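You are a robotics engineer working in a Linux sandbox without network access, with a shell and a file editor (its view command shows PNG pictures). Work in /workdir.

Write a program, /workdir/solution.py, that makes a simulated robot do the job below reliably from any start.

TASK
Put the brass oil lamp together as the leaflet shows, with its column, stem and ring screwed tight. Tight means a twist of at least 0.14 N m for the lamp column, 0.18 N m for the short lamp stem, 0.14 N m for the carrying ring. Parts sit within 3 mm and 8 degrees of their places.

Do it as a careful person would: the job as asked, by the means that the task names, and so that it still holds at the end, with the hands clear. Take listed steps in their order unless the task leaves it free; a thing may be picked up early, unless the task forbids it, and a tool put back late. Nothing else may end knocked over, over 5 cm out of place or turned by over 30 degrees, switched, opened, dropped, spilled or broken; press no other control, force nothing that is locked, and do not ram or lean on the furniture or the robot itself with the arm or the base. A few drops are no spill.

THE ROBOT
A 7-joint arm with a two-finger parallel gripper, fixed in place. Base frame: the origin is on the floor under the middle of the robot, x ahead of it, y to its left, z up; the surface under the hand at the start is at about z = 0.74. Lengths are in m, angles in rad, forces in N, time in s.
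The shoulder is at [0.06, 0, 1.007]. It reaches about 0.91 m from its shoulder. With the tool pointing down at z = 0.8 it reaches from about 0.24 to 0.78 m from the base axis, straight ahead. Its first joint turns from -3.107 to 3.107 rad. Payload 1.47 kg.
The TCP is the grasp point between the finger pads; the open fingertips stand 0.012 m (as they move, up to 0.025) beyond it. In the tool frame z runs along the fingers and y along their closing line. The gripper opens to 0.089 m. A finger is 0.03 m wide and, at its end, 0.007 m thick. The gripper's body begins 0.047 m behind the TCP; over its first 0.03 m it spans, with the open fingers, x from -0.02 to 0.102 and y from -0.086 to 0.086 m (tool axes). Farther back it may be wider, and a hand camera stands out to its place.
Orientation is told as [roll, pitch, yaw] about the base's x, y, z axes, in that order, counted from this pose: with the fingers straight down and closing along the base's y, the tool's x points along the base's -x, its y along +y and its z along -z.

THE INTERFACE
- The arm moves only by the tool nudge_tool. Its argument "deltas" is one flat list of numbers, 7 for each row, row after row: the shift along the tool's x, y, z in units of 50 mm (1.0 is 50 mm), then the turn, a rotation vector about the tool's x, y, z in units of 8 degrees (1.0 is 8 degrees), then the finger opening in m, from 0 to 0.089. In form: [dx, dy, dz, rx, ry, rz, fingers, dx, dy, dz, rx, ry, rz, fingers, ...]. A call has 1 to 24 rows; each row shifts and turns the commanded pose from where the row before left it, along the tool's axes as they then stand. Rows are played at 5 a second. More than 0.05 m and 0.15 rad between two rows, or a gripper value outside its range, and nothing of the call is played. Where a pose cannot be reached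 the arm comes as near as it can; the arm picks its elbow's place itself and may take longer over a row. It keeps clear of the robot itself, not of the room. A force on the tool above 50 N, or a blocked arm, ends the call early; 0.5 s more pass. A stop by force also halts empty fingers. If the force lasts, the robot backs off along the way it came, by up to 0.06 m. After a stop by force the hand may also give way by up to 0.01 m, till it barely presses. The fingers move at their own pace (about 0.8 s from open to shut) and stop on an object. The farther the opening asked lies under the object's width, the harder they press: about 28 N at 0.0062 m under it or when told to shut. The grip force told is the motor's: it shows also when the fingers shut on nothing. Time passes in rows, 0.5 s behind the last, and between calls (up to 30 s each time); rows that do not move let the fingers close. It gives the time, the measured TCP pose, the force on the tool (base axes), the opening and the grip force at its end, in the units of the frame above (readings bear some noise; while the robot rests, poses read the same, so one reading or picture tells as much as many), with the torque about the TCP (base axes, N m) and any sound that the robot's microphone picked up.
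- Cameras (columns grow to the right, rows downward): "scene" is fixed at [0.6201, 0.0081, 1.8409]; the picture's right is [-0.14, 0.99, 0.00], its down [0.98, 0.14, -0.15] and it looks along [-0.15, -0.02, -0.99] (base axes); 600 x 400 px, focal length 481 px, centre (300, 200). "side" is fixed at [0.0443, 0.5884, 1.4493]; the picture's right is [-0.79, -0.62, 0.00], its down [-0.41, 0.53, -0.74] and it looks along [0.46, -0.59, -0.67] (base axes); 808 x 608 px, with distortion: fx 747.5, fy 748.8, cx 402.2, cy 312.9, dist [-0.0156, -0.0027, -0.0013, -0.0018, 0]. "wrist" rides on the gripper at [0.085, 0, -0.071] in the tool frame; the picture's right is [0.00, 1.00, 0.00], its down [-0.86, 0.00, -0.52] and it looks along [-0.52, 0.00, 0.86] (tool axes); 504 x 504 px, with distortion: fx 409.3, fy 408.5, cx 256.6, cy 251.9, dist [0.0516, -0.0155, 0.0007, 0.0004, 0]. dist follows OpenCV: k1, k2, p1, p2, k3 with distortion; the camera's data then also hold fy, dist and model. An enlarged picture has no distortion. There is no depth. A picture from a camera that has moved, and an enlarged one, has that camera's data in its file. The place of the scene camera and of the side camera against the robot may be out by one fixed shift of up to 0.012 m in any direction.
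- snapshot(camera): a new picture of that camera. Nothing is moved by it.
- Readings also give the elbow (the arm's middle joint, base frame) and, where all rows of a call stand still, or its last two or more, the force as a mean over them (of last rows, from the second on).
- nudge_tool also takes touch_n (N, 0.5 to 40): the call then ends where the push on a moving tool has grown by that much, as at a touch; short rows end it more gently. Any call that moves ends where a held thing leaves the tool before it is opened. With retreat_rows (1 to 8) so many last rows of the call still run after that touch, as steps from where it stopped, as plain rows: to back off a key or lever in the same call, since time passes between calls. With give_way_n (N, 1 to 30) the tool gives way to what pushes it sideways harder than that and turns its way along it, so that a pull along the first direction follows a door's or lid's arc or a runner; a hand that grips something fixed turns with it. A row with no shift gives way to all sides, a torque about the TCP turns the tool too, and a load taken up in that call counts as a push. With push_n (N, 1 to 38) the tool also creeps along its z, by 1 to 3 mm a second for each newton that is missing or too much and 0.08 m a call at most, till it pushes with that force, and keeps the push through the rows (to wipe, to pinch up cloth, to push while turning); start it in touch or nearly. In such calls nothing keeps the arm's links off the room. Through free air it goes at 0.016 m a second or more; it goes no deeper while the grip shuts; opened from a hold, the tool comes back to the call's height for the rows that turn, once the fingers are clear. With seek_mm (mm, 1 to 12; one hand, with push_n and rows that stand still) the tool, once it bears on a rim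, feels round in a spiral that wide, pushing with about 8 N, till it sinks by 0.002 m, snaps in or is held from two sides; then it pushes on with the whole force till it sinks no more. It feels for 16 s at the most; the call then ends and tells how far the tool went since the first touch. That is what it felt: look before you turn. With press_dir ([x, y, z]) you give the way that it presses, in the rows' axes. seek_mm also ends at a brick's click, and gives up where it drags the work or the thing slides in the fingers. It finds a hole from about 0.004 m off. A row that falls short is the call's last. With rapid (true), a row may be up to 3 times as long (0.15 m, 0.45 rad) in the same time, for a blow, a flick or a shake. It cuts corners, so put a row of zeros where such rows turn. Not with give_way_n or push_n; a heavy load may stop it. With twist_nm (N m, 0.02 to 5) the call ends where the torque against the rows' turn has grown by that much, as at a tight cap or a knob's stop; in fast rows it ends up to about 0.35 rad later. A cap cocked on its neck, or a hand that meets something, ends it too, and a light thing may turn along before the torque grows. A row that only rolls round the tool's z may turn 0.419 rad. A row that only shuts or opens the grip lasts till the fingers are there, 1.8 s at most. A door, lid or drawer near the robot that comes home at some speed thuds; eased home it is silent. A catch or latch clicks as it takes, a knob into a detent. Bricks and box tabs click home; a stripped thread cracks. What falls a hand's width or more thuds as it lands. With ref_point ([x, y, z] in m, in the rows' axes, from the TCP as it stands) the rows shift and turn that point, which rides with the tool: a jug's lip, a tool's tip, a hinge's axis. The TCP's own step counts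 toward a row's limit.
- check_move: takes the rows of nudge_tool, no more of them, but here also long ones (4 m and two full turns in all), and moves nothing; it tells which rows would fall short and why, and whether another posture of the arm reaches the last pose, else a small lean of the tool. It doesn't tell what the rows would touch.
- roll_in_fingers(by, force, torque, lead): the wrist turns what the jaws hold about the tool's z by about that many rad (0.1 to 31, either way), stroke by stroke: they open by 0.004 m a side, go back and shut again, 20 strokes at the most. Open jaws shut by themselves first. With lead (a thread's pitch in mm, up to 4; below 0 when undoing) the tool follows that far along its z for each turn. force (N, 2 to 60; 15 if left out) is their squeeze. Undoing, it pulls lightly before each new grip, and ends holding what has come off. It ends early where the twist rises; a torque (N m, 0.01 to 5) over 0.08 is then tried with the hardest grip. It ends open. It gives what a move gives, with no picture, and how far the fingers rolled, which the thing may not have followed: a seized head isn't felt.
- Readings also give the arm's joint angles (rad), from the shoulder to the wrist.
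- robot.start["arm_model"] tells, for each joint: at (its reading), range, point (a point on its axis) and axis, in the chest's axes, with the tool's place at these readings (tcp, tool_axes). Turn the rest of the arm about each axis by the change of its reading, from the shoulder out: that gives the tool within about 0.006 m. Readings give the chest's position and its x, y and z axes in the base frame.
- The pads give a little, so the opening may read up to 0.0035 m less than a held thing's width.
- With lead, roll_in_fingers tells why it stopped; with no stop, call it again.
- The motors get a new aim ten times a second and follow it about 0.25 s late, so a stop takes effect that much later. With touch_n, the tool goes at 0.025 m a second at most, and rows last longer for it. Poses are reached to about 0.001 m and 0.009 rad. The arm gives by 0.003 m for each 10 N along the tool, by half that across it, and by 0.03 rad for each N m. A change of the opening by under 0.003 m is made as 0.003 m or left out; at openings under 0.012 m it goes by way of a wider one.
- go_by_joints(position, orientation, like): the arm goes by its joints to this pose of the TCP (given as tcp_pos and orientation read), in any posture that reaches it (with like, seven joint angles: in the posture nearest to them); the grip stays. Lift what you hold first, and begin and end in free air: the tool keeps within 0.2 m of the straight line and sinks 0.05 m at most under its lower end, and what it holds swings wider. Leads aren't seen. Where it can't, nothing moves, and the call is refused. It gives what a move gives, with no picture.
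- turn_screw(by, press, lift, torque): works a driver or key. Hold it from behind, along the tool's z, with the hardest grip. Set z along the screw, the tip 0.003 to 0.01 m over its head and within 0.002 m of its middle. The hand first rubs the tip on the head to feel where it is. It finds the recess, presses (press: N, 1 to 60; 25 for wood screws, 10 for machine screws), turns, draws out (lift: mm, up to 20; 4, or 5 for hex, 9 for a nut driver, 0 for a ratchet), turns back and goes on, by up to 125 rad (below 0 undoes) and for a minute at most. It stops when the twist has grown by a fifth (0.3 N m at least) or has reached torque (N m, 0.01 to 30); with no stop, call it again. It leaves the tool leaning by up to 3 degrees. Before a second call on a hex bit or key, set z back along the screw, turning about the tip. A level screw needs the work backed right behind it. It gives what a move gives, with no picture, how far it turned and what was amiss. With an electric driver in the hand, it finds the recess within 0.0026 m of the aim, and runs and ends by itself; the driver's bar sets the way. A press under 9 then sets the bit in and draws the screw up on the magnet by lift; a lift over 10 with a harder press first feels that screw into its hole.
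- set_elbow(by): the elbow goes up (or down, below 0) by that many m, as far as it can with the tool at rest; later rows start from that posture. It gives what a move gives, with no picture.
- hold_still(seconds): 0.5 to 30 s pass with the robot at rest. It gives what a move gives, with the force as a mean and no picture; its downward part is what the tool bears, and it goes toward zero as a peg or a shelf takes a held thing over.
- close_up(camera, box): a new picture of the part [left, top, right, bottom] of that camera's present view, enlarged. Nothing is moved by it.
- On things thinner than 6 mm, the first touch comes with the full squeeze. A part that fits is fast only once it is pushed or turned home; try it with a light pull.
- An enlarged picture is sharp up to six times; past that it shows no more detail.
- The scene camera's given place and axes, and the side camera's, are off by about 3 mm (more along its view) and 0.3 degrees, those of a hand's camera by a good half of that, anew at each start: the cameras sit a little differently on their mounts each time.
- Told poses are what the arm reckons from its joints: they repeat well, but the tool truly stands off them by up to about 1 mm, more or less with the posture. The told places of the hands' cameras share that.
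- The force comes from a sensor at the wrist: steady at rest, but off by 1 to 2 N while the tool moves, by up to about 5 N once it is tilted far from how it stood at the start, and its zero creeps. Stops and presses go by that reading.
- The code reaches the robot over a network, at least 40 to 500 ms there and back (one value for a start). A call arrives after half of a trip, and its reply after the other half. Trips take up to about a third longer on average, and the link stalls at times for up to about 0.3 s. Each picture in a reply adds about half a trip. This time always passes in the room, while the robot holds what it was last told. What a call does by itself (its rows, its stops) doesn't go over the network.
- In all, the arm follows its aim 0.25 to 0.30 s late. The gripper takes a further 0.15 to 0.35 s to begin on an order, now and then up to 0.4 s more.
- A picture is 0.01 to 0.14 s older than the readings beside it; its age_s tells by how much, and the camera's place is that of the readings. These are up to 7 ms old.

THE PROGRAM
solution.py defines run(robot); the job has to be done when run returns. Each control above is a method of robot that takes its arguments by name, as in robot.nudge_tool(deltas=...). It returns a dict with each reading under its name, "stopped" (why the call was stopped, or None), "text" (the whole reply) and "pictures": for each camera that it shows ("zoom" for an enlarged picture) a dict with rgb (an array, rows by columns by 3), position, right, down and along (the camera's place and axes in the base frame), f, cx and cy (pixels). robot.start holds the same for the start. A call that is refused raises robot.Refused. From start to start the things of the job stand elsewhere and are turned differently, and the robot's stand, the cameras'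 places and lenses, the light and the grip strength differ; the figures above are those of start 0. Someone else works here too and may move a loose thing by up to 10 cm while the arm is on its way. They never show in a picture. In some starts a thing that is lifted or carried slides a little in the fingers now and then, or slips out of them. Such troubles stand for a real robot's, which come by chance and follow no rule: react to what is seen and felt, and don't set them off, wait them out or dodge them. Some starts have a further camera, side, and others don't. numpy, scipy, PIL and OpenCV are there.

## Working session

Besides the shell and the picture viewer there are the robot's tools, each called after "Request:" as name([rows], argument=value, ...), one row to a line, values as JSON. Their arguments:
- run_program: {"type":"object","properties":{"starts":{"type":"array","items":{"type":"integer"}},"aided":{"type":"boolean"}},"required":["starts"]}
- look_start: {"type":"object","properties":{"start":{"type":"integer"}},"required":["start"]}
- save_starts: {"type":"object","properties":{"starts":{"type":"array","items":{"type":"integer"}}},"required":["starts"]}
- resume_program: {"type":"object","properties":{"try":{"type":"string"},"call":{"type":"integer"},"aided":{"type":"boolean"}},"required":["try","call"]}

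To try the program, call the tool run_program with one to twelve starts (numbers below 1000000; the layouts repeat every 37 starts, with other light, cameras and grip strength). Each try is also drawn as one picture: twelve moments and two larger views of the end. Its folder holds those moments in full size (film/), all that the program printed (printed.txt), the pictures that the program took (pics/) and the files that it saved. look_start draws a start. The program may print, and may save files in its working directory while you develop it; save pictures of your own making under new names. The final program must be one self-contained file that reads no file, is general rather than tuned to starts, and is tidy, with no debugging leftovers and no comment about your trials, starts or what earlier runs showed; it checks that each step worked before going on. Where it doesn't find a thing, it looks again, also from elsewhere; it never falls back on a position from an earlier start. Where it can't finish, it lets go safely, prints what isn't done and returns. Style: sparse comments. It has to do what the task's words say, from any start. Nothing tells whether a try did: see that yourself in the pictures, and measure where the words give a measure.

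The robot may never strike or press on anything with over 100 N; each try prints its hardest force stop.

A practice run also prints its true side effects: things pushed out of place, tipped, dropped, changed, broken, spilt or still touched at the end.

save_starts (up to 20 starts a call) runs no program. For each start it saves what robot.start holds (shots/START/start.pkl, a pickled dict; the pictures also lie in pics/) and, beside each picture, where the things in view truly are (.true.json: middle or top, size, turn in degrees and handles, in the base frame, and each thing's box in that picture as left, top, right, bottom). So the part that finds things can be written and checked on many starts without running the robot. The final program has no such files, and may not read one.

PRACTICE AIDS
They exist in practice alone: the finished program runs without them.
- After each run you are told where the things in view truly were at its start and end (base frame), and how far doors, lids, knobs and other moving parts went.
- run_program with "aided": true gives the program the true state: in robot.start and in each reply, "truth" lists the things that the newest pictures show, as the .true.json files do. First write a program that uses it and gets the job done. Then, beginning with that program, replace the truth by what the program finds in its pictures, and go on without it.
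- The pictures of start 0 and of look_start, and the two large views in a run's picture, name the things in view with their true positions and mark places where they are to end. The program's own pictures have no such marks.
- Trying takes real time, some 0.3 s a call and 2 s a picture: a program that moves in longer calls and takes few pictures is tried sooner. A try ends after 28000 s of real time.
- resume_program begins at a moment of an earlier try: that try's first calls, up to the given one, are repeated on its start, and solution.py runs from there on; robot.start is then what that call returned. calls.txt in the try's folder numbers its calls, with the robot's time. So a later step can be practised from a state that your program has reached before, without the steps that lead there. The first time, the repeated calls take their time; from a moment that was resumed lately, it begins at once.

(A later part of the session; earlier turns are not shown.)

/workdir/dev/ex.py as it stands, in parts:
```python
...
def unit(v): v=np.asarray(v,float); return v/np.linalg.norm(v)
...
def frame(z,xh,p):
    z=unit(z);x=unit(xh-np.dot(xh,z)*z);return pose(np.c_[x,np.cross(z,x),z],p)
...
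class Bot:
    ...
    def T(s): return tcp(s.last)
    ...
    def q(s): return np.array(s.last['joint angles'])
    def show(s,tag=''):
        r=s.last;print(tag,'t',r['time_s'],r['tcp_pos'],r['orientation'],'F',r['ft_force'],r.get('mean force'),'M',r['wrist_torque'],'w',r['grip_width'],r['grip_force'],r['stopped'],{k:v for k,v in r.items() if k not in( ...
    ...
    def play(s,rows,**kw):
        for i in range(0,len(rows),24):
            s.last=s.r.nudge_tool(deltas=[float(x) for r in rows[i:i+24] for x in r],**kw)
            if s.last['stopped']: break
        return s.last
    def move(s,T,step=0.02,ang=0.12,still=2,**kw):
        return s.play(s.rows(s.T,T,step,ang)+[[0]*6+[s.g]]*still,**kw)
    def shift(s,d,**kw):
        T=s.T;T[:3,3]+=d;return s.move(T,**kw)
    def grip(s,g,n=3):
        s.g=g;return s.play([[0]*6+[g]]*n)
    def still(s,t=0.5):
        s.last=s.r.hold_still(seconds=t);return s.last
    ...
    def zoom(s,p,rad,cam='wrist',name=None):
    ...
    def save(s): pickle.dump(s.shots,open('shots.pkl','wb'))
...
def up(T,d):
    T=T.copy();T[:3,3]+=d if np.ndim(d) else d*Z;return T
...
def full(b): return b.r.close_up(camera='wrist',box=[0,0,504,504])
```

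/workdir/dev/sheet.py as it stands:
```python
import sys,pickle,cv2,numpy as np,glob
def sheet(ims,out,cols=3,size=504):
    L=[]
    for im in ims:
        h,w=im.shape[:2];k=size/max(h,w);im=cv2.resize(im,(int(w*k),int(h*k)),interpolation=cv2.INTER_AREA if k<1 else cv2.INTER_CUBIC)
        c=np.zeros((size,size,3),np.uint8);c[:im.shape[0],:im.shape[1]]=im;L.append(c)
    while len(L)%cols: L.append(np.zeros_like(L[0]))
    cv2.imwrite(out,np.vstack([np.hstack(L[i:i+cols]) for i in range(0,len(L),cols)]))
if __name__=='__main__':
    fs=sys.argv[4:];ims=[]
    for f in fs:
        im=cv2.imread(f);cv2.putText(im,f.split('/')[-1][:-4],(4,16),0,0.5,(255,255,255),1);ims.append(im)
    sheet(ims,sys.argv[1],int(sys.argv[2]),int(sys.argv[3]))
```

Request:
resume_program(try="runs/008_start0", call=15, aided=true)

```text
start 0: the program ran to its end; ended at 37 s after 14 calls; force stops 0; side effects: none; picture: runs/009_start0/film.png
truly, at the start (base frame, m): lamp foot middle [0.471, -0.073, 0.762], turned -82.0 degrees; four-beaked oil font middle [0.404, 0.13, 0.758], turned 153.0 degrees; wick holder middle [0.425, 0.27, 0.758], turned -57.0 degrees; wick holder middle [0.636, -0.009, 0.758], turned 161.0 degrees; wick holder middle [0.62, 0.044, 0.758], turned 42.0 degrees; wick holder middle [0.595, -0.015, 0.758], turned -99.0 degrees; font lid middle [0.452, 0.348, 0.75], turned -162.0 degrees; lamp shade middle [0.455, -0.234, 0.793], turned -62.0 degrees; lamp shade middle [0.497, -0.313, 0.793], turned -62.0 degrees; lamp column middle [0.629, -0.176, 0.755], turned 49.0 degrees; short lamp stem middle [0.588, -0.454, 0.754], turned -133.0 degrees; carrying ring middle [0.342, -0.364, 0.748], turned 68.0 degrees; wick block middle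 [0.59, 0.23, 0.749], turned -90.0 degrees; leaflet middle [0.849, 0.042, 0.873], turned -91.0 degrees; shade block middle [0.476, -0.273, 0.751], turned -62.0 degrees; peg board middle [0.621, -0.302, 0.751], turned -82.0 degrees
truly, at the end (base frame, m): lamp foot middle [0.471, -0.073, 0.762], turned -82.0 degrees; four-beaked oil font middle [0.404, 0.13, 0.758], turned 153.0 degrees; wick holder middle [0.425, 0.27, 0.758], turned -57.0 degrees; wick holder middle [0.636, -0.009, 0.758], turned 161.0 degrees; wick holder middle [0.62, 0.044, 0.758], turned 42.0 degrees; wick holder middle [0.595, -0.015, 0.758], turned -99.0 degrees; font lid middle [0.452, 0.348, 0.75], turned -162.0 degrees; lamp shade middle [0.455, -0.234, 0.793], turned -62.0 degrees; lamp shade middle [0.497, -0.313, 0.793], turned -62.0 degrees; lamp column middle [0.471, -0.073, 0.839], turned -35.0 degrees; short lamp stem middle [0.588, -0.454, 0.754], turned -133.0 degrees; carrying ring middle [0.342, -0.364, 0.748], turned 68.0 degrees; shade block middle [0.476, -0.273, 0.751], turned -62.0 degrees; peg board middle [0.622, -0.306, 0.751], turned -82.0 degrees; wick block middle [0.59, 0.23, 0.749], turned -90.0 degrees; leaflet middle [0.849, 0.042, 0.873], turned -91.0 degrees
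 t 24.7 [0.4826, -0.0772, 0.8301] [0.0, -1.049, 2.793] F [-0.1, -0.1, -3.1] [0.14, -0.29, -3.4] M [-0.02, -0.03, -0.01] w 0.0337 28.3 None {}
touch t 27.2 [0.4831, -0.0772, 0.8176] [0.0, -1.047, 2.792] F [0.7, -0.4, -4.0] None M [0.02, 0.02, -0.03] w 0.0337 28.2 stopped in row 9: the force on the tool changed by as much as was asked; the commanded pose now lies on the row's line, as far along as the tool got {'stopped in row 9': "the force on the tool changed by as much as was asked; the commanded pose now lies on the row's line, as far along as the tool got"}
 t 28.2 [0.4831, -0.0772, 0.8176] [0.0, -1.047, 2.792] F [0.6, -0.6, -4.7] [0.44, -0.55, -4.33] M [0.01, -0.02, -0.05] w 0.0337 28.0 None {}
open t 30.0 [0.4831, -0.0772, 0.8176] [0.0, -1.049, 2.792] F [-0.5, -0.6, 0.1] [-0.1, -0.43, -0.74] M [0.04, -0.01, -0.08] w 0.05 0.0 None {}
 t 36.5 [0.4712, -0.0732, 0.9598] [0.0, -0.003, -3.14] F [-0.2, -0.1, 0.0] [-0.03, -0.2, 0.02] M [0.03, -0.03, 0.0] w 0.05 0.0 None {}
```

```bash
cd /workdir; python3 dev/sheet.py view/a.png 3 480 runs/009_start0/pics/*zoom.png; cat runs/009_start0/calls.txt | tail -16
```

```text
14 21.1 s close_up
15 23.5 s nudge_tool
16 24.7 s nudge_tool
17 24.8 s close_up
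18 27.2 s nudge_tool
19 28.2 s hold_still
20 28.3 s close_up
21 30.0 s nudge_tool
22 30.1 s close_up
23 30.2 s close_up
24 31.4 s nudge_tool
25 32.5 s nudge_tool
26 32.5 s close_up
27 35.5 s go_by_joints
28 36.5 s hold_still
29 36.6 s close_up
```

View /workdir/view/a.png

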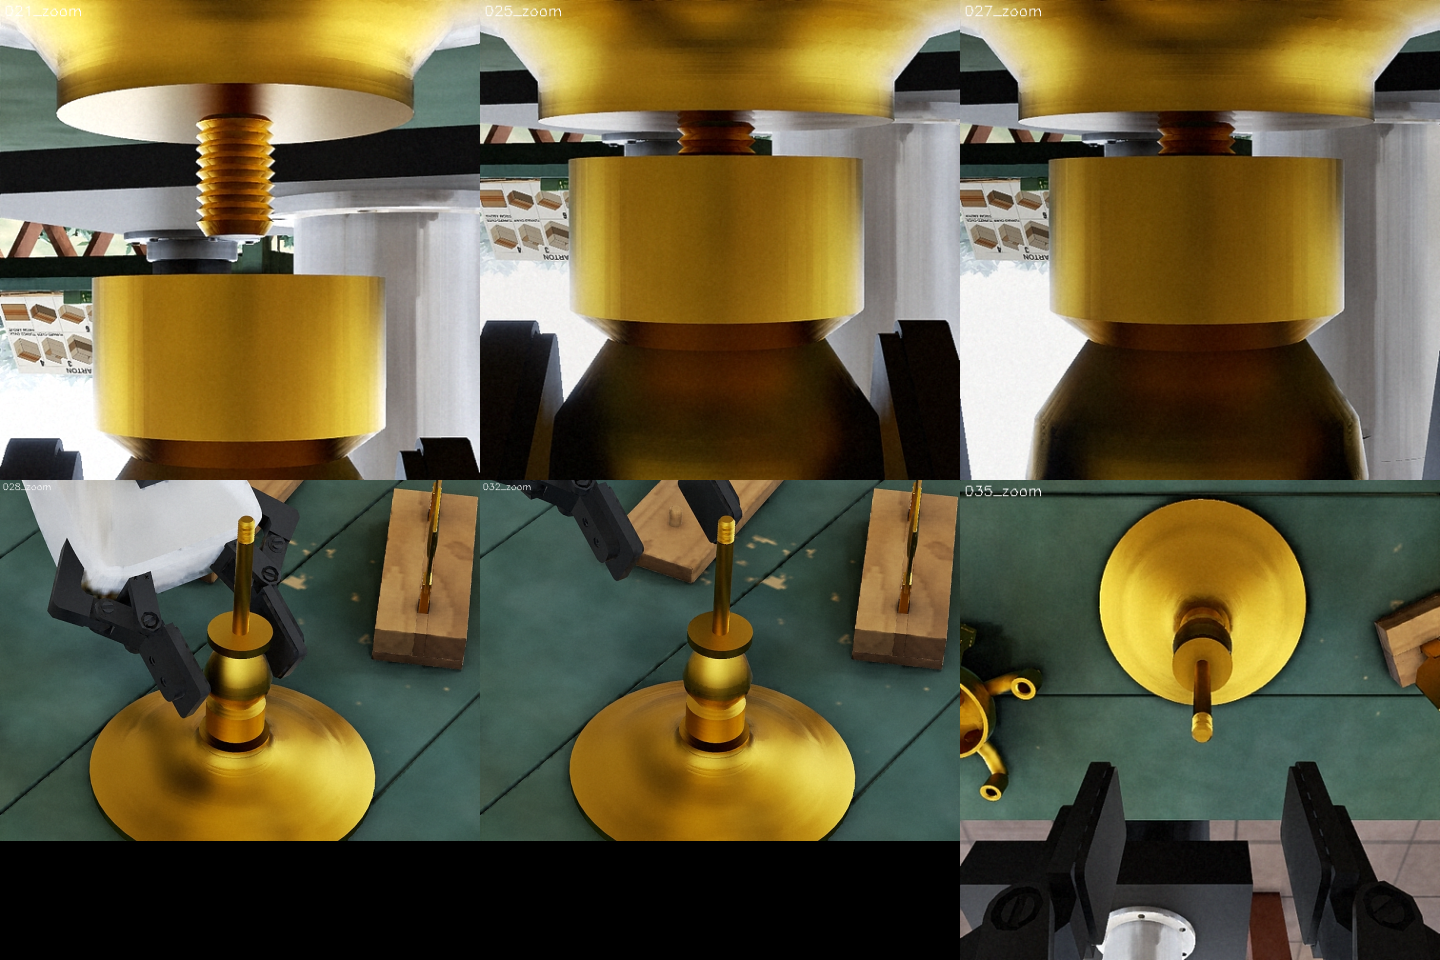

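```bash
cd /workdir; cat > solution.py <<'E'
import sys; sys.path.insert(0,'/workdir/dev')
from ex import *
def run(robot):
    b=Bot(robot)
    foot=np.array([0.471,-0.073,0.74])
    b.fixed=pickle.load(open('/workdir/shots/0/start.pkl','rb'))['pictures']
    b.grip(0.02)
    b.move(frame(-Z,[1,0,0],foot+[0,0,0.13]),step=0.01);b.show()
    for i in range(3):
        t=time.time()
        b.last=robot.roll_in_fingers(by=12,force=25,torque=0.25,lead=1.25);b.show('roll');print(time.time()-t,b.q,b.last['text'][-400:])
        b.zoom(foot+[0,0,0.05],0.09,'side')
        r=robot.snapshot(camera='scene');print([x for x in r['truth'] if x['name'] in('lamp foot','lamp column')])
    b.save()
E
```

```text
(no output)
```

Request:
resume_program(try="runs/009_start0", call=28, aided=true)

```text
start 0: the program ran to its end; ended at 203 s after 11 calls; force stops 0; side effects: none; picture: runs/010_start0/film.png
truly, at the start (base frame, m): lamp foot middle [0.471, -0.073, 0.762], turned -82.0 degrees; four-beaked oil font middle [0.404, 0.13, 0.758], turned 153.0 degrees; wick holder middle [0.425, 0.27, 0.758], turned -57.0 degrees; wick holder middle [0.636, -0.009, 0.758], turned 161.0 degrees; wick holder middle [0.62, 0.044, 0.758], turned 42.0 degrees; wick holder middle [0.595, -0.015, 0.758], turned -99.0 degrees; font lid middle [0.452, 0.348, 0.75], turned -162.0 degrees; lamp shade middle [0.455, -0.234, 0.793], turned -62.0 degrees; lamp shade middle [0.497, -0.313, 0.793], turned -62.0 degrees; lamp column middle [0.629, -0.176, 0.755], turned 49.0 degrees; short lamp stem middle [0.588, -0.454, 0.754], turned -133.0 degrees; carrying ring middle [0.342, -0.364, 0.748], turned 68.0 degrees; wick block middle [0.59, 0.23, 0.749], turned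 -90.0 degrees; leaflet middle [0.849, 0.042, 0.873], turned -91.0 degrees; shade block middle [0.476, -0.273, 0.751], turned -62.0 degrees; peg board middle [0.621, -0.302, 0.751], turned -82.0 degrees
truly, at the end (base frame, m): lamp foot middle [0.471, -0.073, 0.762], turned -82.0 degrees; four-beaked oil font middle [0.404, 0.13, 0.758], turned 153.0 degrees; wick holder middle [0.425, 0.27, 0.758], turned -57.0 degrees; wick holder middle [0.636, -0.009, 0.758], turned 161.0 degrees; wick holder middle [0.62, 0.044, 0.758], turned 42.0 degrees; wick holder middle [0.595, -0.015, 0.758], turned -99.0 degrees; font lid middle [0.452, 0.348, 0.75], turned -162.0 degrees; lamp shade middle [0.455, -0.234, 0.793], turned -62.0 degrees; lamp shade middle [0.497, -0.313, 0.793], turned -62.0 degrees; lamp column middle [0.471, -0.073, 0.835], turned -17.0 degrees; short lamp stem middle [0.588, -0.454, 0.754], turned -133.0 degrees; carrying ring middle [0.342, -0.364, 0.748], turned 68.0 degrees; shade block middle [0.476, -0.273, 0.751], turned -62.0 degrees; peg board middle [0.622, -0.306, 0.751], turned -82.0 degrees; wick block middle [0.59, 0.23, 0.749], turned -90.0 degrees; leaflet middle [0.849, 0.042, 0.873], turned -91.0 degrees
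 force: [0.03, -0.26, 0.08]
wrist_torque: [0.04, -0.03, -0.01]
grip_width: 0.0143
grip_force: 0.0
joint angles: [-0.176, -0.023, 0.005, 2.377, -0.014, 0.792, 2.421]
elbow: [0.1049, -0.0079, 1.3008]
chest position: [0.0001, -0.0001, 1.0069]
chest axes: [[1.0, 0.0, 0.0], [0.0, 1.0, 0.0], [0.0, 0.0, 1.0]]
fingers rolled: 12.008
strokes: 5
[{'name': 'lamp foot', 'centre': [0.471, -0.073, 0.762], 'size': [0.148, 0.148, 0.044], 'yaw': -82.0, 'tilt': 0, 'foot_top_z': [0.74, 0.784]}, {'name': 'lamp column', 'centre': [0.471, -0.073, 0.836], 'size': [0.035, 0.035, 0.126], 'yaw': -2.0, 'tilt': 0, 'foot_top_z': [0.773, 0.899]}]
roll t 151.2 [0.4716, -0.073, 0.8651] [0.009, 0.007, 2.442] F [0.1, -0.1, 0.0] [0.07, -0.26, 0.13] M [0.02, 0.01, -0.01] w 0.0143 0.0 None {'fingers rolled': 10.681, 'strokes': 8}
51.19543170928955 [-0.106 -0.023 -0.065  2.386 -0.017  0.777  0.541] entation: [0.009, 0.007, 2.442]
ft_force: [0.1, -0.1, 0.0]
mean force: [0.07, -0.26, 0.13]
wrist_torque: [0.02, 0.01, -0.01]
grip_width: 0.0143
grip_force: 0.0
joint angles: [-0.106, -0.023, -0.065, 2.386, -0.017, 0.777, 0.541]
elbow: [0.1049, -0.0079, 1.3008]
chest position: [0.0001, -0.0001, 1.0069]
chest axes: [[1.0, 0.0, 0.0], [0.0, 1.0, 0.0], [0.0, 0.0, 1.0]]
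fingers rolled: 10.681
strokes: 8
[{'name': 'lamp foot', 'centre': [0.471, -0.073, 0.762], 'size': [0.148, 0.148, 0.044], 'yaw': -82.0, 'tilt': 0, 'foot_top_z': [0.74, 0.784]}, {'name': 'lamp column', 'centre': [0.471, -0.073, 0.835], 'size': [0.035, 0.035, 0.126], 'yaw': -16.0, 'tilt': 0, 'foot_top_z': [0.772, 0.898]}]
roll t 202.5 [0.4708, -0.0728, 0.8649] [0.003, 0.009, 3.002] F [0.2, -0.4, 0.4] [0.07, -0.25, 0.31] M [0.06, 0.03, 0.0] w 0.0143 0.1 None {'fingers rolled': 12.008, 'strokes': 6}
39.20623159408569 [-0.098 -0.03  -0.077  2.395 -0.009  0.766 -0.028] ]
orientation: [0.003, 0.009, 3.002]
ft_force: [0.2, -0.4, 0.4]
mean force: [0.07, -0.25, 0.31]
wrist_torque: [0.06, 0.03, 0.0]
grip_width: 0.0143
grip_force: 0.1
joint angles: [-0.098, -0.03, -0.077, 2.395, -0.009, 0.766, -0.028]
elbow: [0.103, -0.008, 1.301]
chest position: [0.0001, -0.0001, 1.0069]
chest axes: [[1.0, 0.0, 0.0], [0.0, 1.0, 0.0], [0.0, 0.0, 1.0]]
fingers rolled: 12.008
strokes: 6
[{'name': 'lamp foot', 'centre': [0.471, -0.073, 0.762], 'size': [0.148, 0.148, 0.044], 'yaw': -82.0, 'tilt': 0, 'foot_top_z': [0.74, 0.784]}, {'name': 'lamp column', 'centre': [0.471, -0.073, 0.835], 'size': [0.035, 0.035, 0.126], 'yaw': -17.0, 'tilt': 0, 'foot_top_z': [0.772, 0.898]}]
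```

```bash
cd /workdir; grep -n -i -E "stop|twist|why|sound" runs/010_start0/printed.txt | cut -c1-300 | head; cat > solution.py <<'E'
import sys; sys.path.insert(0,'/workdir/dev')
from ex import *
def run(robot):
    b=Bot(robot)
    foot=np.array([0.471,-0.073,0.74])
    def tr():
        r=robot.snapshot(camera='scene');print([(x['centre'],x['yaw'],x['foot_top_z']) for x in r['truth'] if x['name'] in('lamp foot','lamp column')])
    def turn(a,rate=0.4,lead=0.00125,still=0,**kw):
        n=int(np.ceil(abs(a)/rate));return b.play([[0,0,lead*a/n/2/np.pi/0.05,0,0,a/n/np.radians(8),b.g]]*n+[[0]*6+[b.g]]*still,**kw)
    b.grip(0.02)
    b.move(frame(-Z,[1,0,0],foot+[0,0,0.13]),step=0.01);b.show()
    t=time.time()
    for i in range(5):
        turn(-2.8-b.q[6],lead=0);b.grip(0,2);b.show('grip')
        turn(5.6,rate=0.14,twist_nm=0.08,still=1);b.show('turn');print(b.q,time.time()-t);tr()
        if b.last['stopped']: break
        b.grip(0.02,1)
    for k in range(10):
        turn(0.05,rate=0.025,lead=0,still=2);b.show('tight');tr()
    for k in range(5): b.still();b.show()
    b.grip(0.02);b.show();tr()
E
```

```text
(no output)
```

Request:
resume_program(try="runs/009_start0", call=28, aided=true)

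```text
start 0: the program ran to its end; ended at 130 s after 51 calls; force stops 0; side effects: none; picture: runs/011_start0/film.png
truly, at the start (base frame, m): lamp foot middle [0.471, -0.073, 0.762], turned -82.0 degrees; four-beaked oil font middle [0.404, 0.13, 0.758], turned 153.0 degrees; wick holder middle [0.425, 0.27, 0.758], turned -57.0 degrees; wick holder middle [0.636, -0.009, 0.758], turned 161.0 degrees; wick holder middle [0.62, 0.044, 0.758], turned 42.0 degrees; wick holder middle [0.595, -0.015, 0.758], turned -99.0 degrees; font lid middle [0.452, 0.348, 0.75], turned -162.0 degrees; lamp shade middle [0.455, -0.234, 0.793], turned -62.0 degrees; lamp shade middle [0.497, -0.313, 0.793], turned -62.0 degrees; lamp column middle [0.629, -0.176, 0.755], turned 49.0 degrees; short lamp stem middle [0.588, -0.454, 0.754], turned -133.0 degrees; carrying ring middle [0.342, -0.364, 0.748], turned 68.0 degrees; wick block middle [0.59, 0.23, 0.749], turned -90.0 degrees; leaflet middle [0.849, 0.042, 0.873], turned -91.0 degrees; shade block middle [0.476, -0.273, 0.751], turned -62.0 degrees; peg board middle [0.621, -0.302, 0.751], turned -82.0 degrees
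truly, at the end (base frame, m): lamp foot middle [0.471, -0.073, 0.762], turned -82.0 degrees; four-beaked oil font middle [0.404, 0.13, 0.758], turned 153.0 degrees; wick holder middle [0.425, 0.27, 0.758], turned -57.0 degrees; wick holder middle [0.636, -0.009, 0.758], turned 161.0 degrees; wick holder middle [0.62, 0.044, 0.758], turned 42.0 degrees; wick holder middle [0.595, -0.015, 0.758], turned -99.0 degrees; font lid middle [0.452, 0.348, 0.75], turned -162.0 degrees; lamp shade middle [0.455, -0.234, 0.793], turned -62.0 degrees; lamp shade middle [0.497, -0.313, 0.793], turned -62.0 degrees; lamp column middle [0.471, -0.073, 0.835], turned -13.0 degrees; short lamp stem middle [0.588, -0.454, 0.754], turned -133.0 degrees; carrying ring middle [0.342, -0.364, 0.748], turned 68.0 degrees; shade block middle [0.476, -0.273, 0.751], turned -62.0 degrees; peg board middle [0.622, -0.306, 0.751], turned -82.0 degrees; wick block middle [0.59, 0.23, 0.749], turned -90.0 degrees; leaflet middle [0.849, 0.042, 0.873], turned -91.0 degrees
-0.43, 0.13] M [0.09, -0.02, 0.04] w 0.0082 27.2 None {}
[([0.471, -0.073, 0.762], -82.0, [0.74, 0.784]), ([0.471, -0.073, 0.835], -13.0, [0.772, 0.898])]
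tight t 115.5 [0.471, -0.0729, 0.8694] [0.0, 0.0, -2.923] F [-0.1, -0.1, 0.1] [0.12, -0.41, 0.18] M [0.02, -0.02, 0.07] w 0.0082 27.6 None {}
[([0.471, -0.073, 0.762], -82.0, [0.74, 0.784]), ([0.471, -0.073, 0.835], -13.0, [0.772, 0.898])]
tight t 117.0 [0.471, -0.0728, 0.8694] [0.0, 0.0, -2.977] F [0.2, -0.3, 0.1] [0.05, -0.24, 0.26] M [0.05, 0.02, 0.05] w 0.0082 27.2 None {}
[([0.471, -0.073, 0.762], -82.0, [0.74, 0.784]), ([0.471, -0.073, 0.835], -13.0, [0.772, 0.898])]
tight t 118.5 [0.471, -0.0728, 0.8694] [0.0, 0.0, -3.023] F [-0.2, -0.4, 0.3] [0.08, -0.3, 0.19] M [0.06, -0.03, 0.06] w 0.0082 28.2 None {}
[([0.471, -0.073, 0.762], -82.0, [0.74, 0.784]), ([0.471, -0.073, 0.835], -13.0, [0.772, 0.898])]
tight t 120.0 [0.471, -0.0728, 0.8694] [0.0, 0.0, -3.079] F [0.1, -0.2, 0.2] [0.12, -0.25, 0.21] M [0.03, 0.01, 0.05] w 0.0082 27.9 None {}
[([0.471, -0.073, 0.762], -82.0, [0.74, 0.784]), ([0.471, -0.073, 0.835], -13.0, [0.772, 0.898])]
tight t 121.5 [0.471, -0.0728, 0.8694] [0.0, 0.0, -3.128] F [-0.2, -0.2, 0.4] [0.03, -0.22, 0.28] M [0.04, -0.03, 0.02] w 0.0082 27.8 None {}
[([0.471, -0.073, 0.762], -82.0, [0.74, 0.784]), ([0.471, -0.073, 0.835], -13.0, [0.772, 0.898])]
tight t 123.0 [0.471, -0.0728, 0.8694] [0.0, 0.0, 3.107] F [-0.1, -0.3, 0.3] [0.05, -0.32, 0.2] M [0.06, -0.01, 0.05] w 0.0082 28.4 None {}
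[([0.471, -0.073, 0.762], -82.0, [0.74, 0.784]), ([0.471, -0.073, 0.835], -13.0, [0.772, 0.898])]
 t 124.1 [0.471, -0.0728, 0.8694] [0.0, 0.0, 3.107] F [0.1, -0.3, 0.3] [-0.01, -0.26, 0.21] M [0.06, 0.01, 0.03] w 0.0082 28.2 None {}
 t 125.2 [0.471, -0.0728, 0.8694] [0.0, 0.0, 3.107] F [0.0, -0.2, 0.3] [-0.01, -0.23, 0.21] M [0.05, -0.01, 0.03] w 0.0082 27.8 None {}
 t 126.2 [0.471, -0.0728, 0.8694] [0.0, 0.0, 3.107] F [0.0, -0.2, 0.3] [0.0, -0.26, 0.24] M [0.04, -0.01, 0.02] w 0.0082 27.9 None {}
 t 127.3 [0.471, -0.0728, 0.8694] [0.0, 0.0, 3.107] F [-0.2, -0.3, 0.3] [-0.02, -0.29, 0.26] M [0.07, -0.03, 0.02] w 0.0082 27.7 None {}
 t 128.4 [0.471, -0.0728, 0.8694] [0.0, 0.0, 3.107] F [-0.1, -0.3, 0.2] [-0.03, -0.27, 0.22] M [0.04, -0.02, 0.01] w 0.0082 27.6 None {}
 t 130.2 [0.471, -0.0728, 0.8694] [0.0, 0.0, 3.107] F [0.1, -0.2, 0.3] [-0.03, -0.28, 0.17] M [0.04, 0.01, -0.01] w 0.0197 0.1 None {}
[([0.471, -0.073, 0.762], -82.0, [0.74, 0.784]), ([0.471, -0.073, 0.835], -13.0, [0.772, 0.898])]
```

```bash
cd /workdir; cut -c1-260 runs/011_start0/printed.txt | head -32
```

```text
 t 40.9 [0.4711, -0.0734, 0.8699] [-0.002, 0.002, -3.14] F [-0.1, -0.3, 0.0] [-0.12, -0.12, -0.12] M [0.04, -0.02, -0.01] w 0.0201 0.0 None {}
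grip t 44.3 [0.4711, -0.0726, 0.8698] [0.002, -0.002, -0.526] F [1.3, 2.0, -0.2] [0.61, 0.92, -0.16] M [0.03, 0.0, 0.01] w 0.0082 28.5 None {}
turn t 57.3 [0.4713, -0.0726, 0.8688] [-0.004, -0.002, 0.164] F [0.1, -0.1, -2.3] None M [0.02, -0.03, -0.01] w 0.0082 27.9 None {}
[-0.225 -0.031  0.052  2.384 -0.003  0.787  2.806] 16.985320806503296
[([0.471, -0.073, 0.762], -82.0, [0.74, 0.784]), ([0.471, -0.073, 0.838], 5.0, [0.775, 0.901])]
grip t 64.6 [0.4714, -0.0727, 0.8695] [0.002, -0.003, -0.518] F [1.1, 1.2, -0.1] [0.49, 0.55, 0.06] M [0.07, 0.01, 0.01] w 0.0082 28.3 None {}
turn t 76.8 [0.4714, -0.0726, 0.8684] [-0.002, 0.002, 0.169] F [0.6, -0.3, -6.0] None M [0.02, -0.07, -0.01] w 0.0082 27.8 None {}
[-0.194 -0.03   0.019  2.381 -0.002  0.791  2.8  ] 35.53115653991699
[([0.471, -0.073, 0.762], -82.0, [0.74, 0.784]), ([0.471, -0.073, 0.837], 45.0, [0.774, 0.9])]
grip t 84.3 [0.4711, -0.0728, 0.8696] [0.001, 0.002, -0.513] F [0.9, 1.1, 0.2] [0.47, 0.47, 0.05] M [0.08, -0.03, 0.01] w 0.0082 28.1 None {}
turn t 96.5 [0.4714, -0.0727, 0.8688] [-0.003, 0.0, 0.166] F [0.1, -0.3, -3.0] None M [0.05, -0.04, -0.01] w 0.0082 28.0 None {}
[-0.175 -0.031  0.     2.382 -0.005  0.789  2.806] 52.49975609779358
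[([0.471, -0.073, 0.762], -82.0, [0.74, 0.784]), ([0.471, -0.073, 0.836], 85.0, [0.773, 0.899])]
grip t 103.7 [0.4713, -0.0729, 0.8697] [0.004, -0.003, -0.508] F [0.4, 1.0, 0.1] [0.34, 0.37, 0.13] M [0.08, -0.05, 0.02] w 0.0082 28.2 None {}
turn t 108.1 [0.4711, -0.0728, 0.8695] [0.0, 0.002, -2.684] F [-0.2, -0.1, 0.2] None M [0.06, -0.01, -0.06] w 0.0082 27.7 stopped in row 17: the torque grew by the amount asked; the commanded pose is now the measured one {'stopped in row 17': 'the torque grew 
[-0.101 -0.031 -0.075  2.381 -0.002  0.792 -0.632] 62.00318717956543
[([0.471, -0.073, 0.762], -82.0, [0.74, 0.784]), ([0.471, -0.073, 0.835], -13.0, [0.772, 0.898])]
tight t 109.6 [0.4712, -0.0728, 0.8695] [0.0, 0.002, -2.728] F [0.0, -0.5, 0.0] [-0.09, -0.37, 0.16] M [0.09, 0.0, 0.05] w 0.0082 27.8 None {}
[([0.471, -0.073, 0.762], -82.0, [0.74, 0.784]), ([0.471, -0.073, 0.835], -13.0, [0.772, 0.898])]
tight t 111.1 [0.4711, -0.0729, 0.8694] [0.0, 0.0, -2.779] F [0.0, -0.4, 0.1] [0.03, -0.41, 0.14] M [0.05, -0.01, 0.04] w 0.0082 27.7 None {}
[([0.471, -0.073, 0.762], -82.0, [0.74, 0.784]), ([0.471, -0.073, 0.835], -13.0, [0.772, 0.898])]
tight t 112.5 [0.4711, -0.0729, 0.8694] [0.0, 0.0, -2.824] F [-0.1, -0.2, 0.4] [0.02, -0.39, 0.19] M [0.03, -0.01, 0.03] w 0.0082 28.4 None {}
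[([0.471, -0.073, 0.762], -82.0, [0.74, 0.784]), ([0.471, -0.073, 0.835], -13.0, [0.772, 0.898])]
tight t 114.0 [0.471, -0.0729, 0.8694] [0.0, 0.0, -2.88] F [-0.2, -0.5, 0.2] [-0.02, -0.43, 0.13] M [0.09, -0.02, 0.04] w 0.0082 27.2 None {}
[([0.471, -0.073, 0.762], -82.0, [0.74, 0.784]), ([0.471, -0.073, 0.835], -13.0, [0.772, 0.898])]
tight t 115.5 [0.471, -0.0729, 0.8694] [0.0, 0.0, -2.923] F [-0.1, -0.1, 0.1] [0.12, -0.41, 0.18] M [0.02, -0.02, 0.07] w 0.0082 27.6 None {}
[([0.471, -0.073, 0.762], -82.0, [0.74, 0.784]), ([0.471, -0.073, 0.835], -13.0, [0.772, 0.898])]
tight t 117.0 [0.471, -0.0728, 0.8694] [0.0, 0.0, -2.977] F [0.2, -0.3, 0.1] [0.05, -0.24, 0.26] M [0.05, 0.02, 0.05] w 0.0082 27.2 None {}
[([0.471, -0.073, 0.762], -82.0, [0.74, 0.784]), ([0.471, -0.073, 0.835], -13.0, [0.772, 0.898])]
tight t 118.5 [0.471, -0.0728, 0.8694] [0.0, 0.0, -3.023] F [-0.2, -0.4, 0.3] [0.08, -0.3, 0.19] M [0.06, -0.03, 0.06] w 0.0082 28.2 None {}
[([0.471, -0.073, 0.762], -82.0, [0.74, 0.784]), ([0.471, -0.073, 0.835], -13.0, [0.772, 0.898])]
tight t 120.0 [0.471, -0.0728, 0.8694] [0.0, 0.0, -3.079] F [0.1, -0.2, 0.2] [0.12, -0.25, 0.21] M [0.03, 0.01, 0.05] w 0.0082 27.9 None {}
```

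```bash
cd /workdir; sed -n 28,45p runs/011_start0/calls.txt; cat >> dev/ex.py <<'E'
def turn(b,a,rate=0.4,lead=0.00125,still=0,**kw):
    n=int(np.ceil(abs(a)/rate));return b.play([[0,0,lead*a/n/2/np.pi/0.05,0,0,a/n/np.radians(8),b.g]]*n+[[0]*6+[b.g]]*still,**kw)
def tr(b,names=('lamp foot','lamp column')):
    r=b.r.close_up(camera='scene',box=[0,0,600,400]);print('   ',[(x['name'].split()[-1],x['centre'],x['yaw'],x['tilt']) for x in r['truth'] if x['name'] in names])
E
cat > solution.py <<'E'
import sys; sys.path.insert(0,'/workdir/dev')
from ex import *
def run(robot):
    b=Bot(robot)
    foot=np.array([0.471,-0.073,0.74])
    b.fixed=pickle.load(open('/workdir/shots/0/start.pkl','rb'))['pictures']
    b.grip(0.045)
    b.move(frame(-Z,[1,0,0],foot+[0,0,0.10]),step=0.002,touch_n=3);b.show('touch');b.zoom(foot+[0,0,0.11],0.07,'side')
    b.shift([0,0,0.002]);b.grip(0,2);b.show('grip');b.zoom(foot+[0,0,0.11],0.07,'side');tr(b)
    for tq in (0.1,0.14,0.18,0.22,0.26,0.3,0.4):
        turn(b,0.5,rate=0.025,lead=0,twist_nm=tq);b.show('tight %g'%tq);tr(b)
        b.grip(0.04,1);b.grip(0,2)
    b.grip(0.045);b.show();tr(b)
E
```

```text
28 36.5 s hold_still
29 38.1 s nudge_tool
30 40.9 s nudge_tool
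31 42.9 s nudge_tool
32 44.3 s nudge_tool
33 51.3 s nudge_tool
34 57.3 s nudge_tool
35 57.4 s snapshot
36 59.4 s nudge_tool
37 63.0 s nudge_tool
38 64.6 s nudge_tool
39 70.8 s nudge_tool
40 76.8 s nudge_tool
41 76.8 s snapshot
42 79.3 s nudge_tool
43 82.7 s nudge_tool
44 84.3 s nudge_tool
45 90.5 s nudge_tool
```

Request:
resume_program(try="runs/011_start0", call=52, aided=true)

```text
start 0: the program ran to its end; ended at 151 s after 37 calls; force stops 0; side effects: none; picture: runs/012_start0/film.png
truly, at the start (base frame, m): lamp foot middle [0.471, -0.073, 0.762], turned -82.0 degrees; four-beaked oil font middle [0.404, 0.13, 0.758], turned 153.0 degrees; wick holder middle [0.425, 0.27, 0.758], turned -57.0 degrees; wick holder middle [0.636, -0.009, 0.758], turned 161.0 degrees; wick holder middle [0.62, 0.044, 0.758], turned 42.0 degrees; wick holder middle [0.595, -0.015, 0.758], turned -99.0 degrees; font lid middle [0.452, 0.348, 0.75], turned -162.0 degrees; lamp shade middle [0.455, -0.234, 0.793], turned -62.0 degrees; lamp shade middle [0.497, -0.313, 0.793], turned -62.0 degrees; lamp column middle [0.629, -0.176, 0.755], turned 49.0 degrees; short lamp stem middle [0.588, -0.454, 0.754], turned -133.0 degrees; carrying ring middle [0.342, -0.364, 0.748], turned 68.0 degrees; wick block middle [0.59, 0.23, 0.749], turned -90.0 degrees; leaflet middle [0.849, 0.042, 0.873], turned -91.0 degrees; shade block middle [0.476, -0.273, 0.751], turned -62.0 degrees; peg board middle [0.621, -0.302, 0.751], turned -82.0 degrees
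truly, at the end (base frame, m): lamp foot middle [0.471, -0.073, 0.762], turned -82.0 degrees; four-beaked oil font middle [0.404, 0.13, 0.758], turned 153.0 degrees; wick holder middle [0.425, 0.27, 0.758], turned -57.0 degrees; wick holder middle [0.636, -0.009, 0.758], turned 161.0 degrees; wick holder middle [0.62, 0.044, 0.758], turned 42.0 degrees; wick holder middle [0.595, -0.015, 0.758], turned -99.0 degrees; font lid middle [0.452, 0.348, 0.75], turned -162.0 degrees; lamp shade middle [0.455, -0.234, 0.793], turned -62.0 degrees; lamp shade middle [0.497, -0.313, 0.793], turned -62.0 degrees; lamp column middle [0.471, -0.073, 0.835], turned -35.0 degrees; short lamp stem middle [0.588, -0.454, 0.754], turned -133.0 degrees; carrying ring middle [0.342, -0.364, 0.748], turned 68.0 degrees; shade block middle [0.476, -0.273, 0.751], turned -62.0 degrees; peg board middle [0.622, -0.306, 0.751], turned -82.0 degrees; wick block middle [0.59, 0.23, 0.749], turned -90.0 degrees; leaflet middle [0.849, 0.042, 0.873], turned -91.0 degrees
torque grew by the amount asked; the commanded pose is now the measured one'}
    [('foot', [0.471, -0.073, 0.762], -82.0, 0), ('column', [0.471, -0.073, 0.835], -19.0, 0)]
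tight 0.18 t 125.8 [0.4709, -0.0728, 0.8541] [0.0, 0.0, -3.105] F [0.0, -0.1, 0.1] None M [0.06, -0.01, -0.1] w 0.0316 27.7 stopped in row 4: the torque grew by the amount asked; the commanded pose is now the measured one {'stopped in row 4': 'the torque grew by the amount asked; the commanded pose is now the measured one'}
    [('foot', [0.471, -0.073, 0.762], -82.0, 0), ('column', [0.471, -0.073, 0.835], -22.0, 0)]
tight 0.22 t 131.0 [0.4709, -0.0727, 0.8541] [0.0, 0.0, 3.084] F [0.0, 0.1, 0.2] None M [0.04, 0.0, -0.22] w 0.0316 27.5 stopped in row 5: the torque grew by the amount asked; the commanded pose is now the measured one {'stopped in row 5': 'the torque grew by the amount asked; the commanded pose is now the measured one'}
    [('foot', [0.471, -0.073, 0.762], -82.0, 0), ('column', [0.471, -0.073, 0.835], -28.0, 0)]
tight 0.26 t 136.5 [0.4709, -0.0727, 0.8541] [0.0, 0.0, 2.953] F [-0.1, 0.3, 0.1] None M [0.03, -0.04, -0.2] w 0.0316 27.7 stopped in row 8: the torque grew by the amount asked; the commanded pose is now the measured one {'stopped in row 8': 'the torque grew by the amount asked; the commanded pose is now the measured one'}
    [('foot', [0.471, -0.073, 0.762], -82.0, 0), ('column', [0.471, -0.073, 0.835], -35.0, 0)]
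tight 0.3 t 140.4 [0.471, -0.0727, 0.8541] [0.0, 0.0, 2.943] F [0.1, 0.0, 0.2] None M [0.06, 0.0, -0.2] w 0.0316 28.0 stopped in row 3: the torque grew by the amount asked; the commanded pose is now the measured one {'stopped in row 3': 'the torque grew by the amount asked; the commanded pose is now the measured one'}
    [('foot', [0.471, -0.073, 0.762], -82.0, 0), ('column', [0.471, -0.073, 0.835], -34.0, 0)]
tight 0.4 t 146.2 [0.4712, -0.0727, 0.8542] [0.002, 0.002, 2.779] F [0.2, 0.0, 0.1] None M [0.04, 0.0, -0.16] w 0.0309 27.5 stopped in row 9: the torque grew by the amount asked; the commanded pose is now the measured one {'stopped in row 9': 'the torque grew by the amount asked; the commanded pose is now the measured one'}
    [('foot', [0.471, -0.073, 0.762], -82.0, 0), ('column', [0.471, -0.073, 0.835], -35.0, 0)]
 t 150.8 [0.4712, -0.0727, 0.8542] [0.002, 0.002, 2.787] F [0.0, -0.1, 0.0] [0.02, -0.3, 0.07] M [0.02, -0.01, 0.0] w 0.0445 0.2 None {}
    [('foot', [0.471, -0.073, 0.762], -82.0, 0), ('column', [0.471, -0.073, 0.835], -35.0, 0)]
```

```bash
cd /workdir; cut -c1-200 runs/012_start0/printed.txt | head -10;  python3 dev/sheet.py view/a.png 2 700 runs/012_start0/pics/*zoom.png; python3 dev/sheet.py view/a.png 2 700 $(ls runs/012_start0/pics/*zoom.png | head -2)
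```

```text
touch t 112.9 [0.4707, -0.073, 0.8521] [0.0, 0.0, -2.953] F [-0.7, -0.1, 1.1] None M [0.04, -0.01, -0.01] w 0.0456 0.1 stopped in row 11: the force on the tool changed by as much as was asked; the com
grip t 115.6 [0.4709, -0.0728, 0.854] [0.0, 0.0, -2.953] F [-0.2, 0.8, 0.5] [-0.17, 0.29, 0.34] M [0.07, 0.01, 0.01] w 0.0316 27.7 None {}
    [('foot', [0.471, -0.073, 0.762], -82.0, 0), ('column', [0.471, -0.073, 0.835], -13.0, 0)]
tight 0.1 t 117.2 [0.4709, -0.0728, 0.854] [0.0, 0.0, -3.011] F [0.0, 0.2, 0.0] None M [0.05, -0.01, -0.11] w 0.0316 27.8 stopped in row 3: the torque grew by the amount asked; the commanded pose is n
    [('foot', [0.471, -0.073, 0.762], -82.0, 0), ('column', [0.471, -0.073, 0.835], -17.0, 0)]
tight 0.14 t 121.2 [0.4709, -0.0728, 0.854] [0.0, 0.0, -3.044] F [0.0, 0.0, 0.3] None M [0.06, -0.01, -0.15] w 0.0316 28.2 stopped in row 3: the torque grew by the amount asked; the commanded pose is 
    [('foot', [0.471, -0.073, 0.762], -82.0, 0), ('column', [0.471, -0.073, 0.835], -19.0, 0)]
tight 0.18 t 125.8 [0.4709, -0.0728, 0.8541] [0.0, 0.0, -3.105] F [0.0, -0.1, 0.1] None M [0.06, -0.01, -0.1] w 0.0316 27.7 stopped in row 4: the torque grew by the amount asked; the commanded pose is
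    [('foot', [0.471, -0.073, 0.762], -82.0, 0), ('column', [0.471, -0.073, 0.835], -22.0, 0)]
tight 0.22 t 131.0 [0.4709, -0.0727, 0.8541] [0.0, 0.0, 3.084] F [0.0, 0.1, 0.2] None M [0.04, 0.0, -0.22] w 0.0316 27.5 stopped in row 5: the torque grew by the amount asked; the commanded pose is no
```

View /workdir/view/a.png

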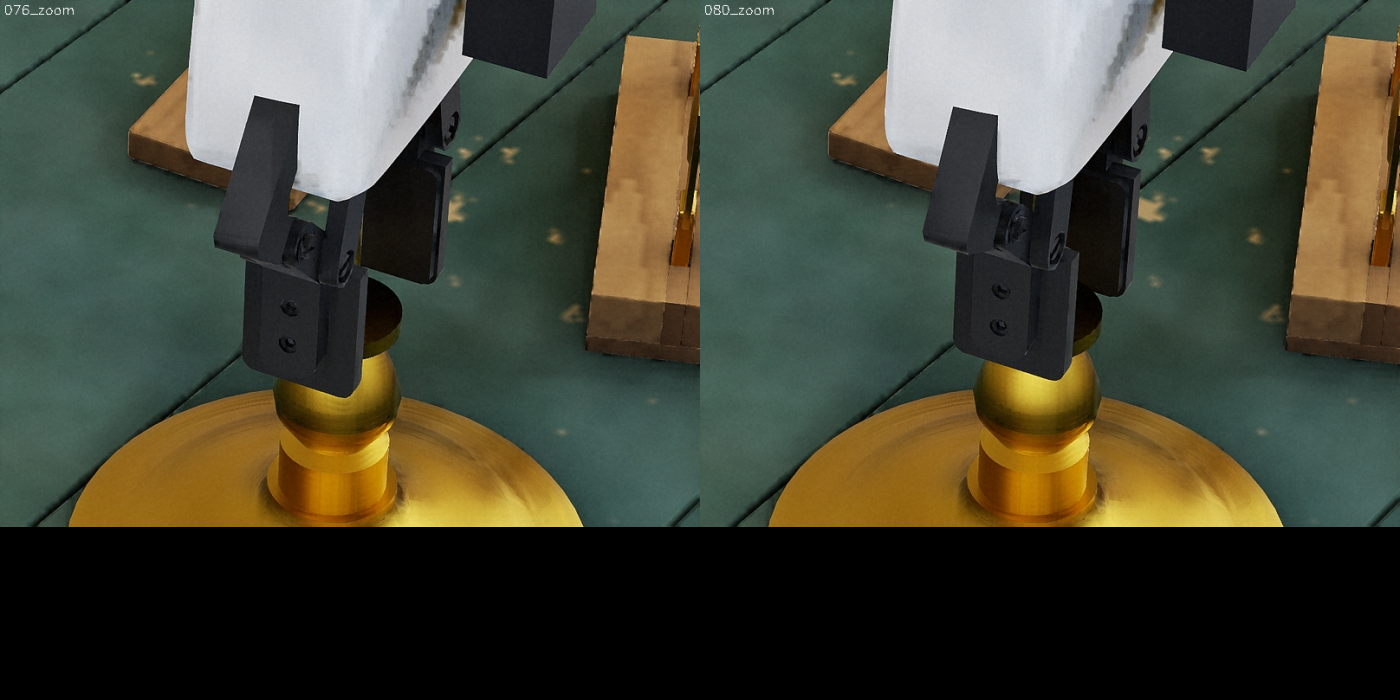

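```bash
cd /workdir; cat > solution.py <<'E'
import sys; sys.path.insert(0,'/workdir/dev')
from ex import *
def run(robot):
    b=Bot(robot)
    T0=b.T;T0[:3,3]=[0.4831,-0.0772,0.829]
    u=unit([0.94,-0.34,0]);v=np.cross(Z,u)
    b.move(T0)
    for d,offs in((u,(3,2,1.5,1.0)),(-u,(2,1.5,1)),(v,(2,1.5,1.0)),(-v,(2,1.5,1.0))):
      for o in offs:
        b.move(up(T0,d*o/1000),still=3);p=b.T[:3,3]-T0[:3,3]
        b.shift([0,0,-0.016],step=0.001,touch_n=4,still=0);b.still();print(d,o,p*1000,(b.T[:3,3]-T0[:3,3])*1000,b.last['mean force'],b.last['wrist_torque'])
        z=b.T[2,3];b.shift([0,0,0.829-z],step=0.003,touch_n=10)
        if b.last['stopped']: b.show('stuck');return
        tr(b)
        if z<0.82: break
E
```

```text
(no output)
```

Request:
resume_program(try="runs/008_start0", call=15, aided=true)

```text
start 0: the program ran to its end; ended at 49 s after 20 calls; force stops 0; side effects: lamp column is still touched; picture: runs/013_start0/film.png
truly, at the start (base frame, m): lamp foot middle [0.471, -0.073, 0.762], turned -82.0 degrees; four-beaked oil font middle [0.404, 0.13, 0.758], turned 153.0 degrees; wick holder middle [0.425, 0.27, 0.758], turned -57.0 degrees; wick holder middle [0.636, -0.009, 0.758], turned 161.0 degrees; wick holder middle [0.62, 0.044, 0.758], turned 42.0 degrees; wick holder middle [0.595, -0.015, 0.758], turned -99.0 degrees; font lid middle [0.452, 0.348, 0.75], turned -162.0 degrees; lamp shade middle [0.455, -0.234, 0.793], turned -62.0 degrees; lamp shade middle [0.497, -0.313, 0.793], turned -62.0 degrees; lamp column middle [0.629, -0.176, 0.755], turned 49.0 degrees; short lamp stem middle [0.588, -0.454, 0.754], turned -133.0 degrees; carrying ring middle [0.342, -0.364, 0.748], turned 68.0 degrees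; wick block middle [0.59, 0.23, 0.749], turned -90.0 degrees; leaflet middle [0.849, 0.042, 0.873], turned -91.0 degrees; shade block middle [0.476, -0.273, 0.751], turned -62.0 degrees; peg board middle [0.621, -0.302, 0.751], turned -82.0 degrees
truly, at the end (base frame, m): lamp foot middle [0.471, -0.073, 0.762], turned -82.0 degrees; four-beaked oil font middle [0.404, 0.13, 0.758], turned 153.0 degrees; wick holder middle [0.425, 0.27, 0.758], turned -57.0 degrees; wick holder middle [0.636, -0.009, 0.758], turned 161.0 degrees; wick holder middle [0.62, 0.044, 0.758], turned 42.0 degrees; wick holder middle [0.595, -0.015, 0.758], turned -99.0 degrees; font lid middle [0.452, 0.348, 0.75], turned -162.0 degrees; lamp shade middle [0.455, -0.234, 0.793], turned -62.0 degrees; lamp shade middle [0.497, -0.313, 0.793], turned -62.0 degrees; lamp column middle [0.471, -0.073, 0.839], turned -35.0 degrees; short lamp stem middle [0.588, -0.454, 0.754], turned -133.0 degrees; carrying ring middle [0.342, -0.364, 0.748], turned 68.0 degrees; shade block middle [0.476, -0.273, 0.751], turned -62.0 degrees; peg board middle [0.622, -0.306, 0.751], turned -82.0 degrees; wick block middle [0.59, 0.23, 0.749], turned -90.0 degrees; leaflet middle [0.849, 0.042, 0.873], turned -91.0 degrees
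[ 0.9404 -0.3401  0.    ] 3 [ 2.5 -0.6  0.1] [ 2.2 -0.6 -2.8] [-0.02, -0.33, -3.38] [0.02, 0.0, -0.04]
    [('foot', [0.471, -0.073, 0.762], -82.0, 0), ('column', [0.474, -0.074, 0.85], -35.0, 0)]
[ 0.9404 -0.3401  0.    ] 2 [ 2.  -0.3  0.2] [ 2.1 -0.4 -3. ] [-0.08, -0.27, -3.32] [0.03, 0.0, -0.05]
    [('foot', [0.471, -0.073, 0.762], -82.0, 0), ('column', [0.473, -0.073, 0.85], -35.0, 0)]
[ 0.9404 -0.3401  0.    ] 1.5 [ 1.6 -0.2 -0.5] [ 1.5  0.  -3. ] [-0.03, -0.38, -3.38] [0.01, 0.02, -0.03]
    [('foot', [0.471, -0.073, 0.762], -82.0, 0), ('column', [0.473, -0.072, 0.85], -35.0, 0)]
[ 0.9404 -0.3401  0.    ] 1.0 [ 0.7 -0.8  0. ] [  0.1  -0.3 -11.5] [-0.5, -0.07, -3.25] [0.02, -0.01, -0.07]
stuck t 49.0 [0.483, -0.0779, 0.8175] [0.0, -1.053, 2.791] F [-0.8, 0.0, -2.4] None M [0.01, 0.07, -0.02] w 0.0337 27.7 stopped in row 3: the force on the tool changed by as much as was asked; the commanded pose now lies on the row's line, as far along as the tool got {'stopped in row 3': "the force on the tool changed by as much as was asked; the commanded pose now lies on the row's line, as far along as the tool got"}
```

```bash
cd /workdir; cat > solution.py <<'E'
import sys; sys.path.insert(0,'/workdir/dev')
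from ex import *
def run(robot):
    b=Bot(robot)
    T0=b.T;T0[:3,3]=[0.4831,-0.0772,0.829]
    u=unit([0.94,-0.34,0]);v=np.cross(Z,u)
    b.move(up(T0,u*0.002+v*0.0015),still=3)
    b.shift([0,0,-0.016],step=0.001,touch_n=4,still=0);b.show();full(b)
    t=time.time()
    b.play([[0]*6+[b.g]]*2,push_n=8,seek_mm=4,press_dir=[float(x) for x in b.T[:3,:3].T@-Z]);b.show();print(b.last['text'],time.time()-t);full(b);tr(b)
    b.shift([0,0,0.004],step=0.001,touch_n=8);b.show();tr(b)
E
```

```text
(no output)
```

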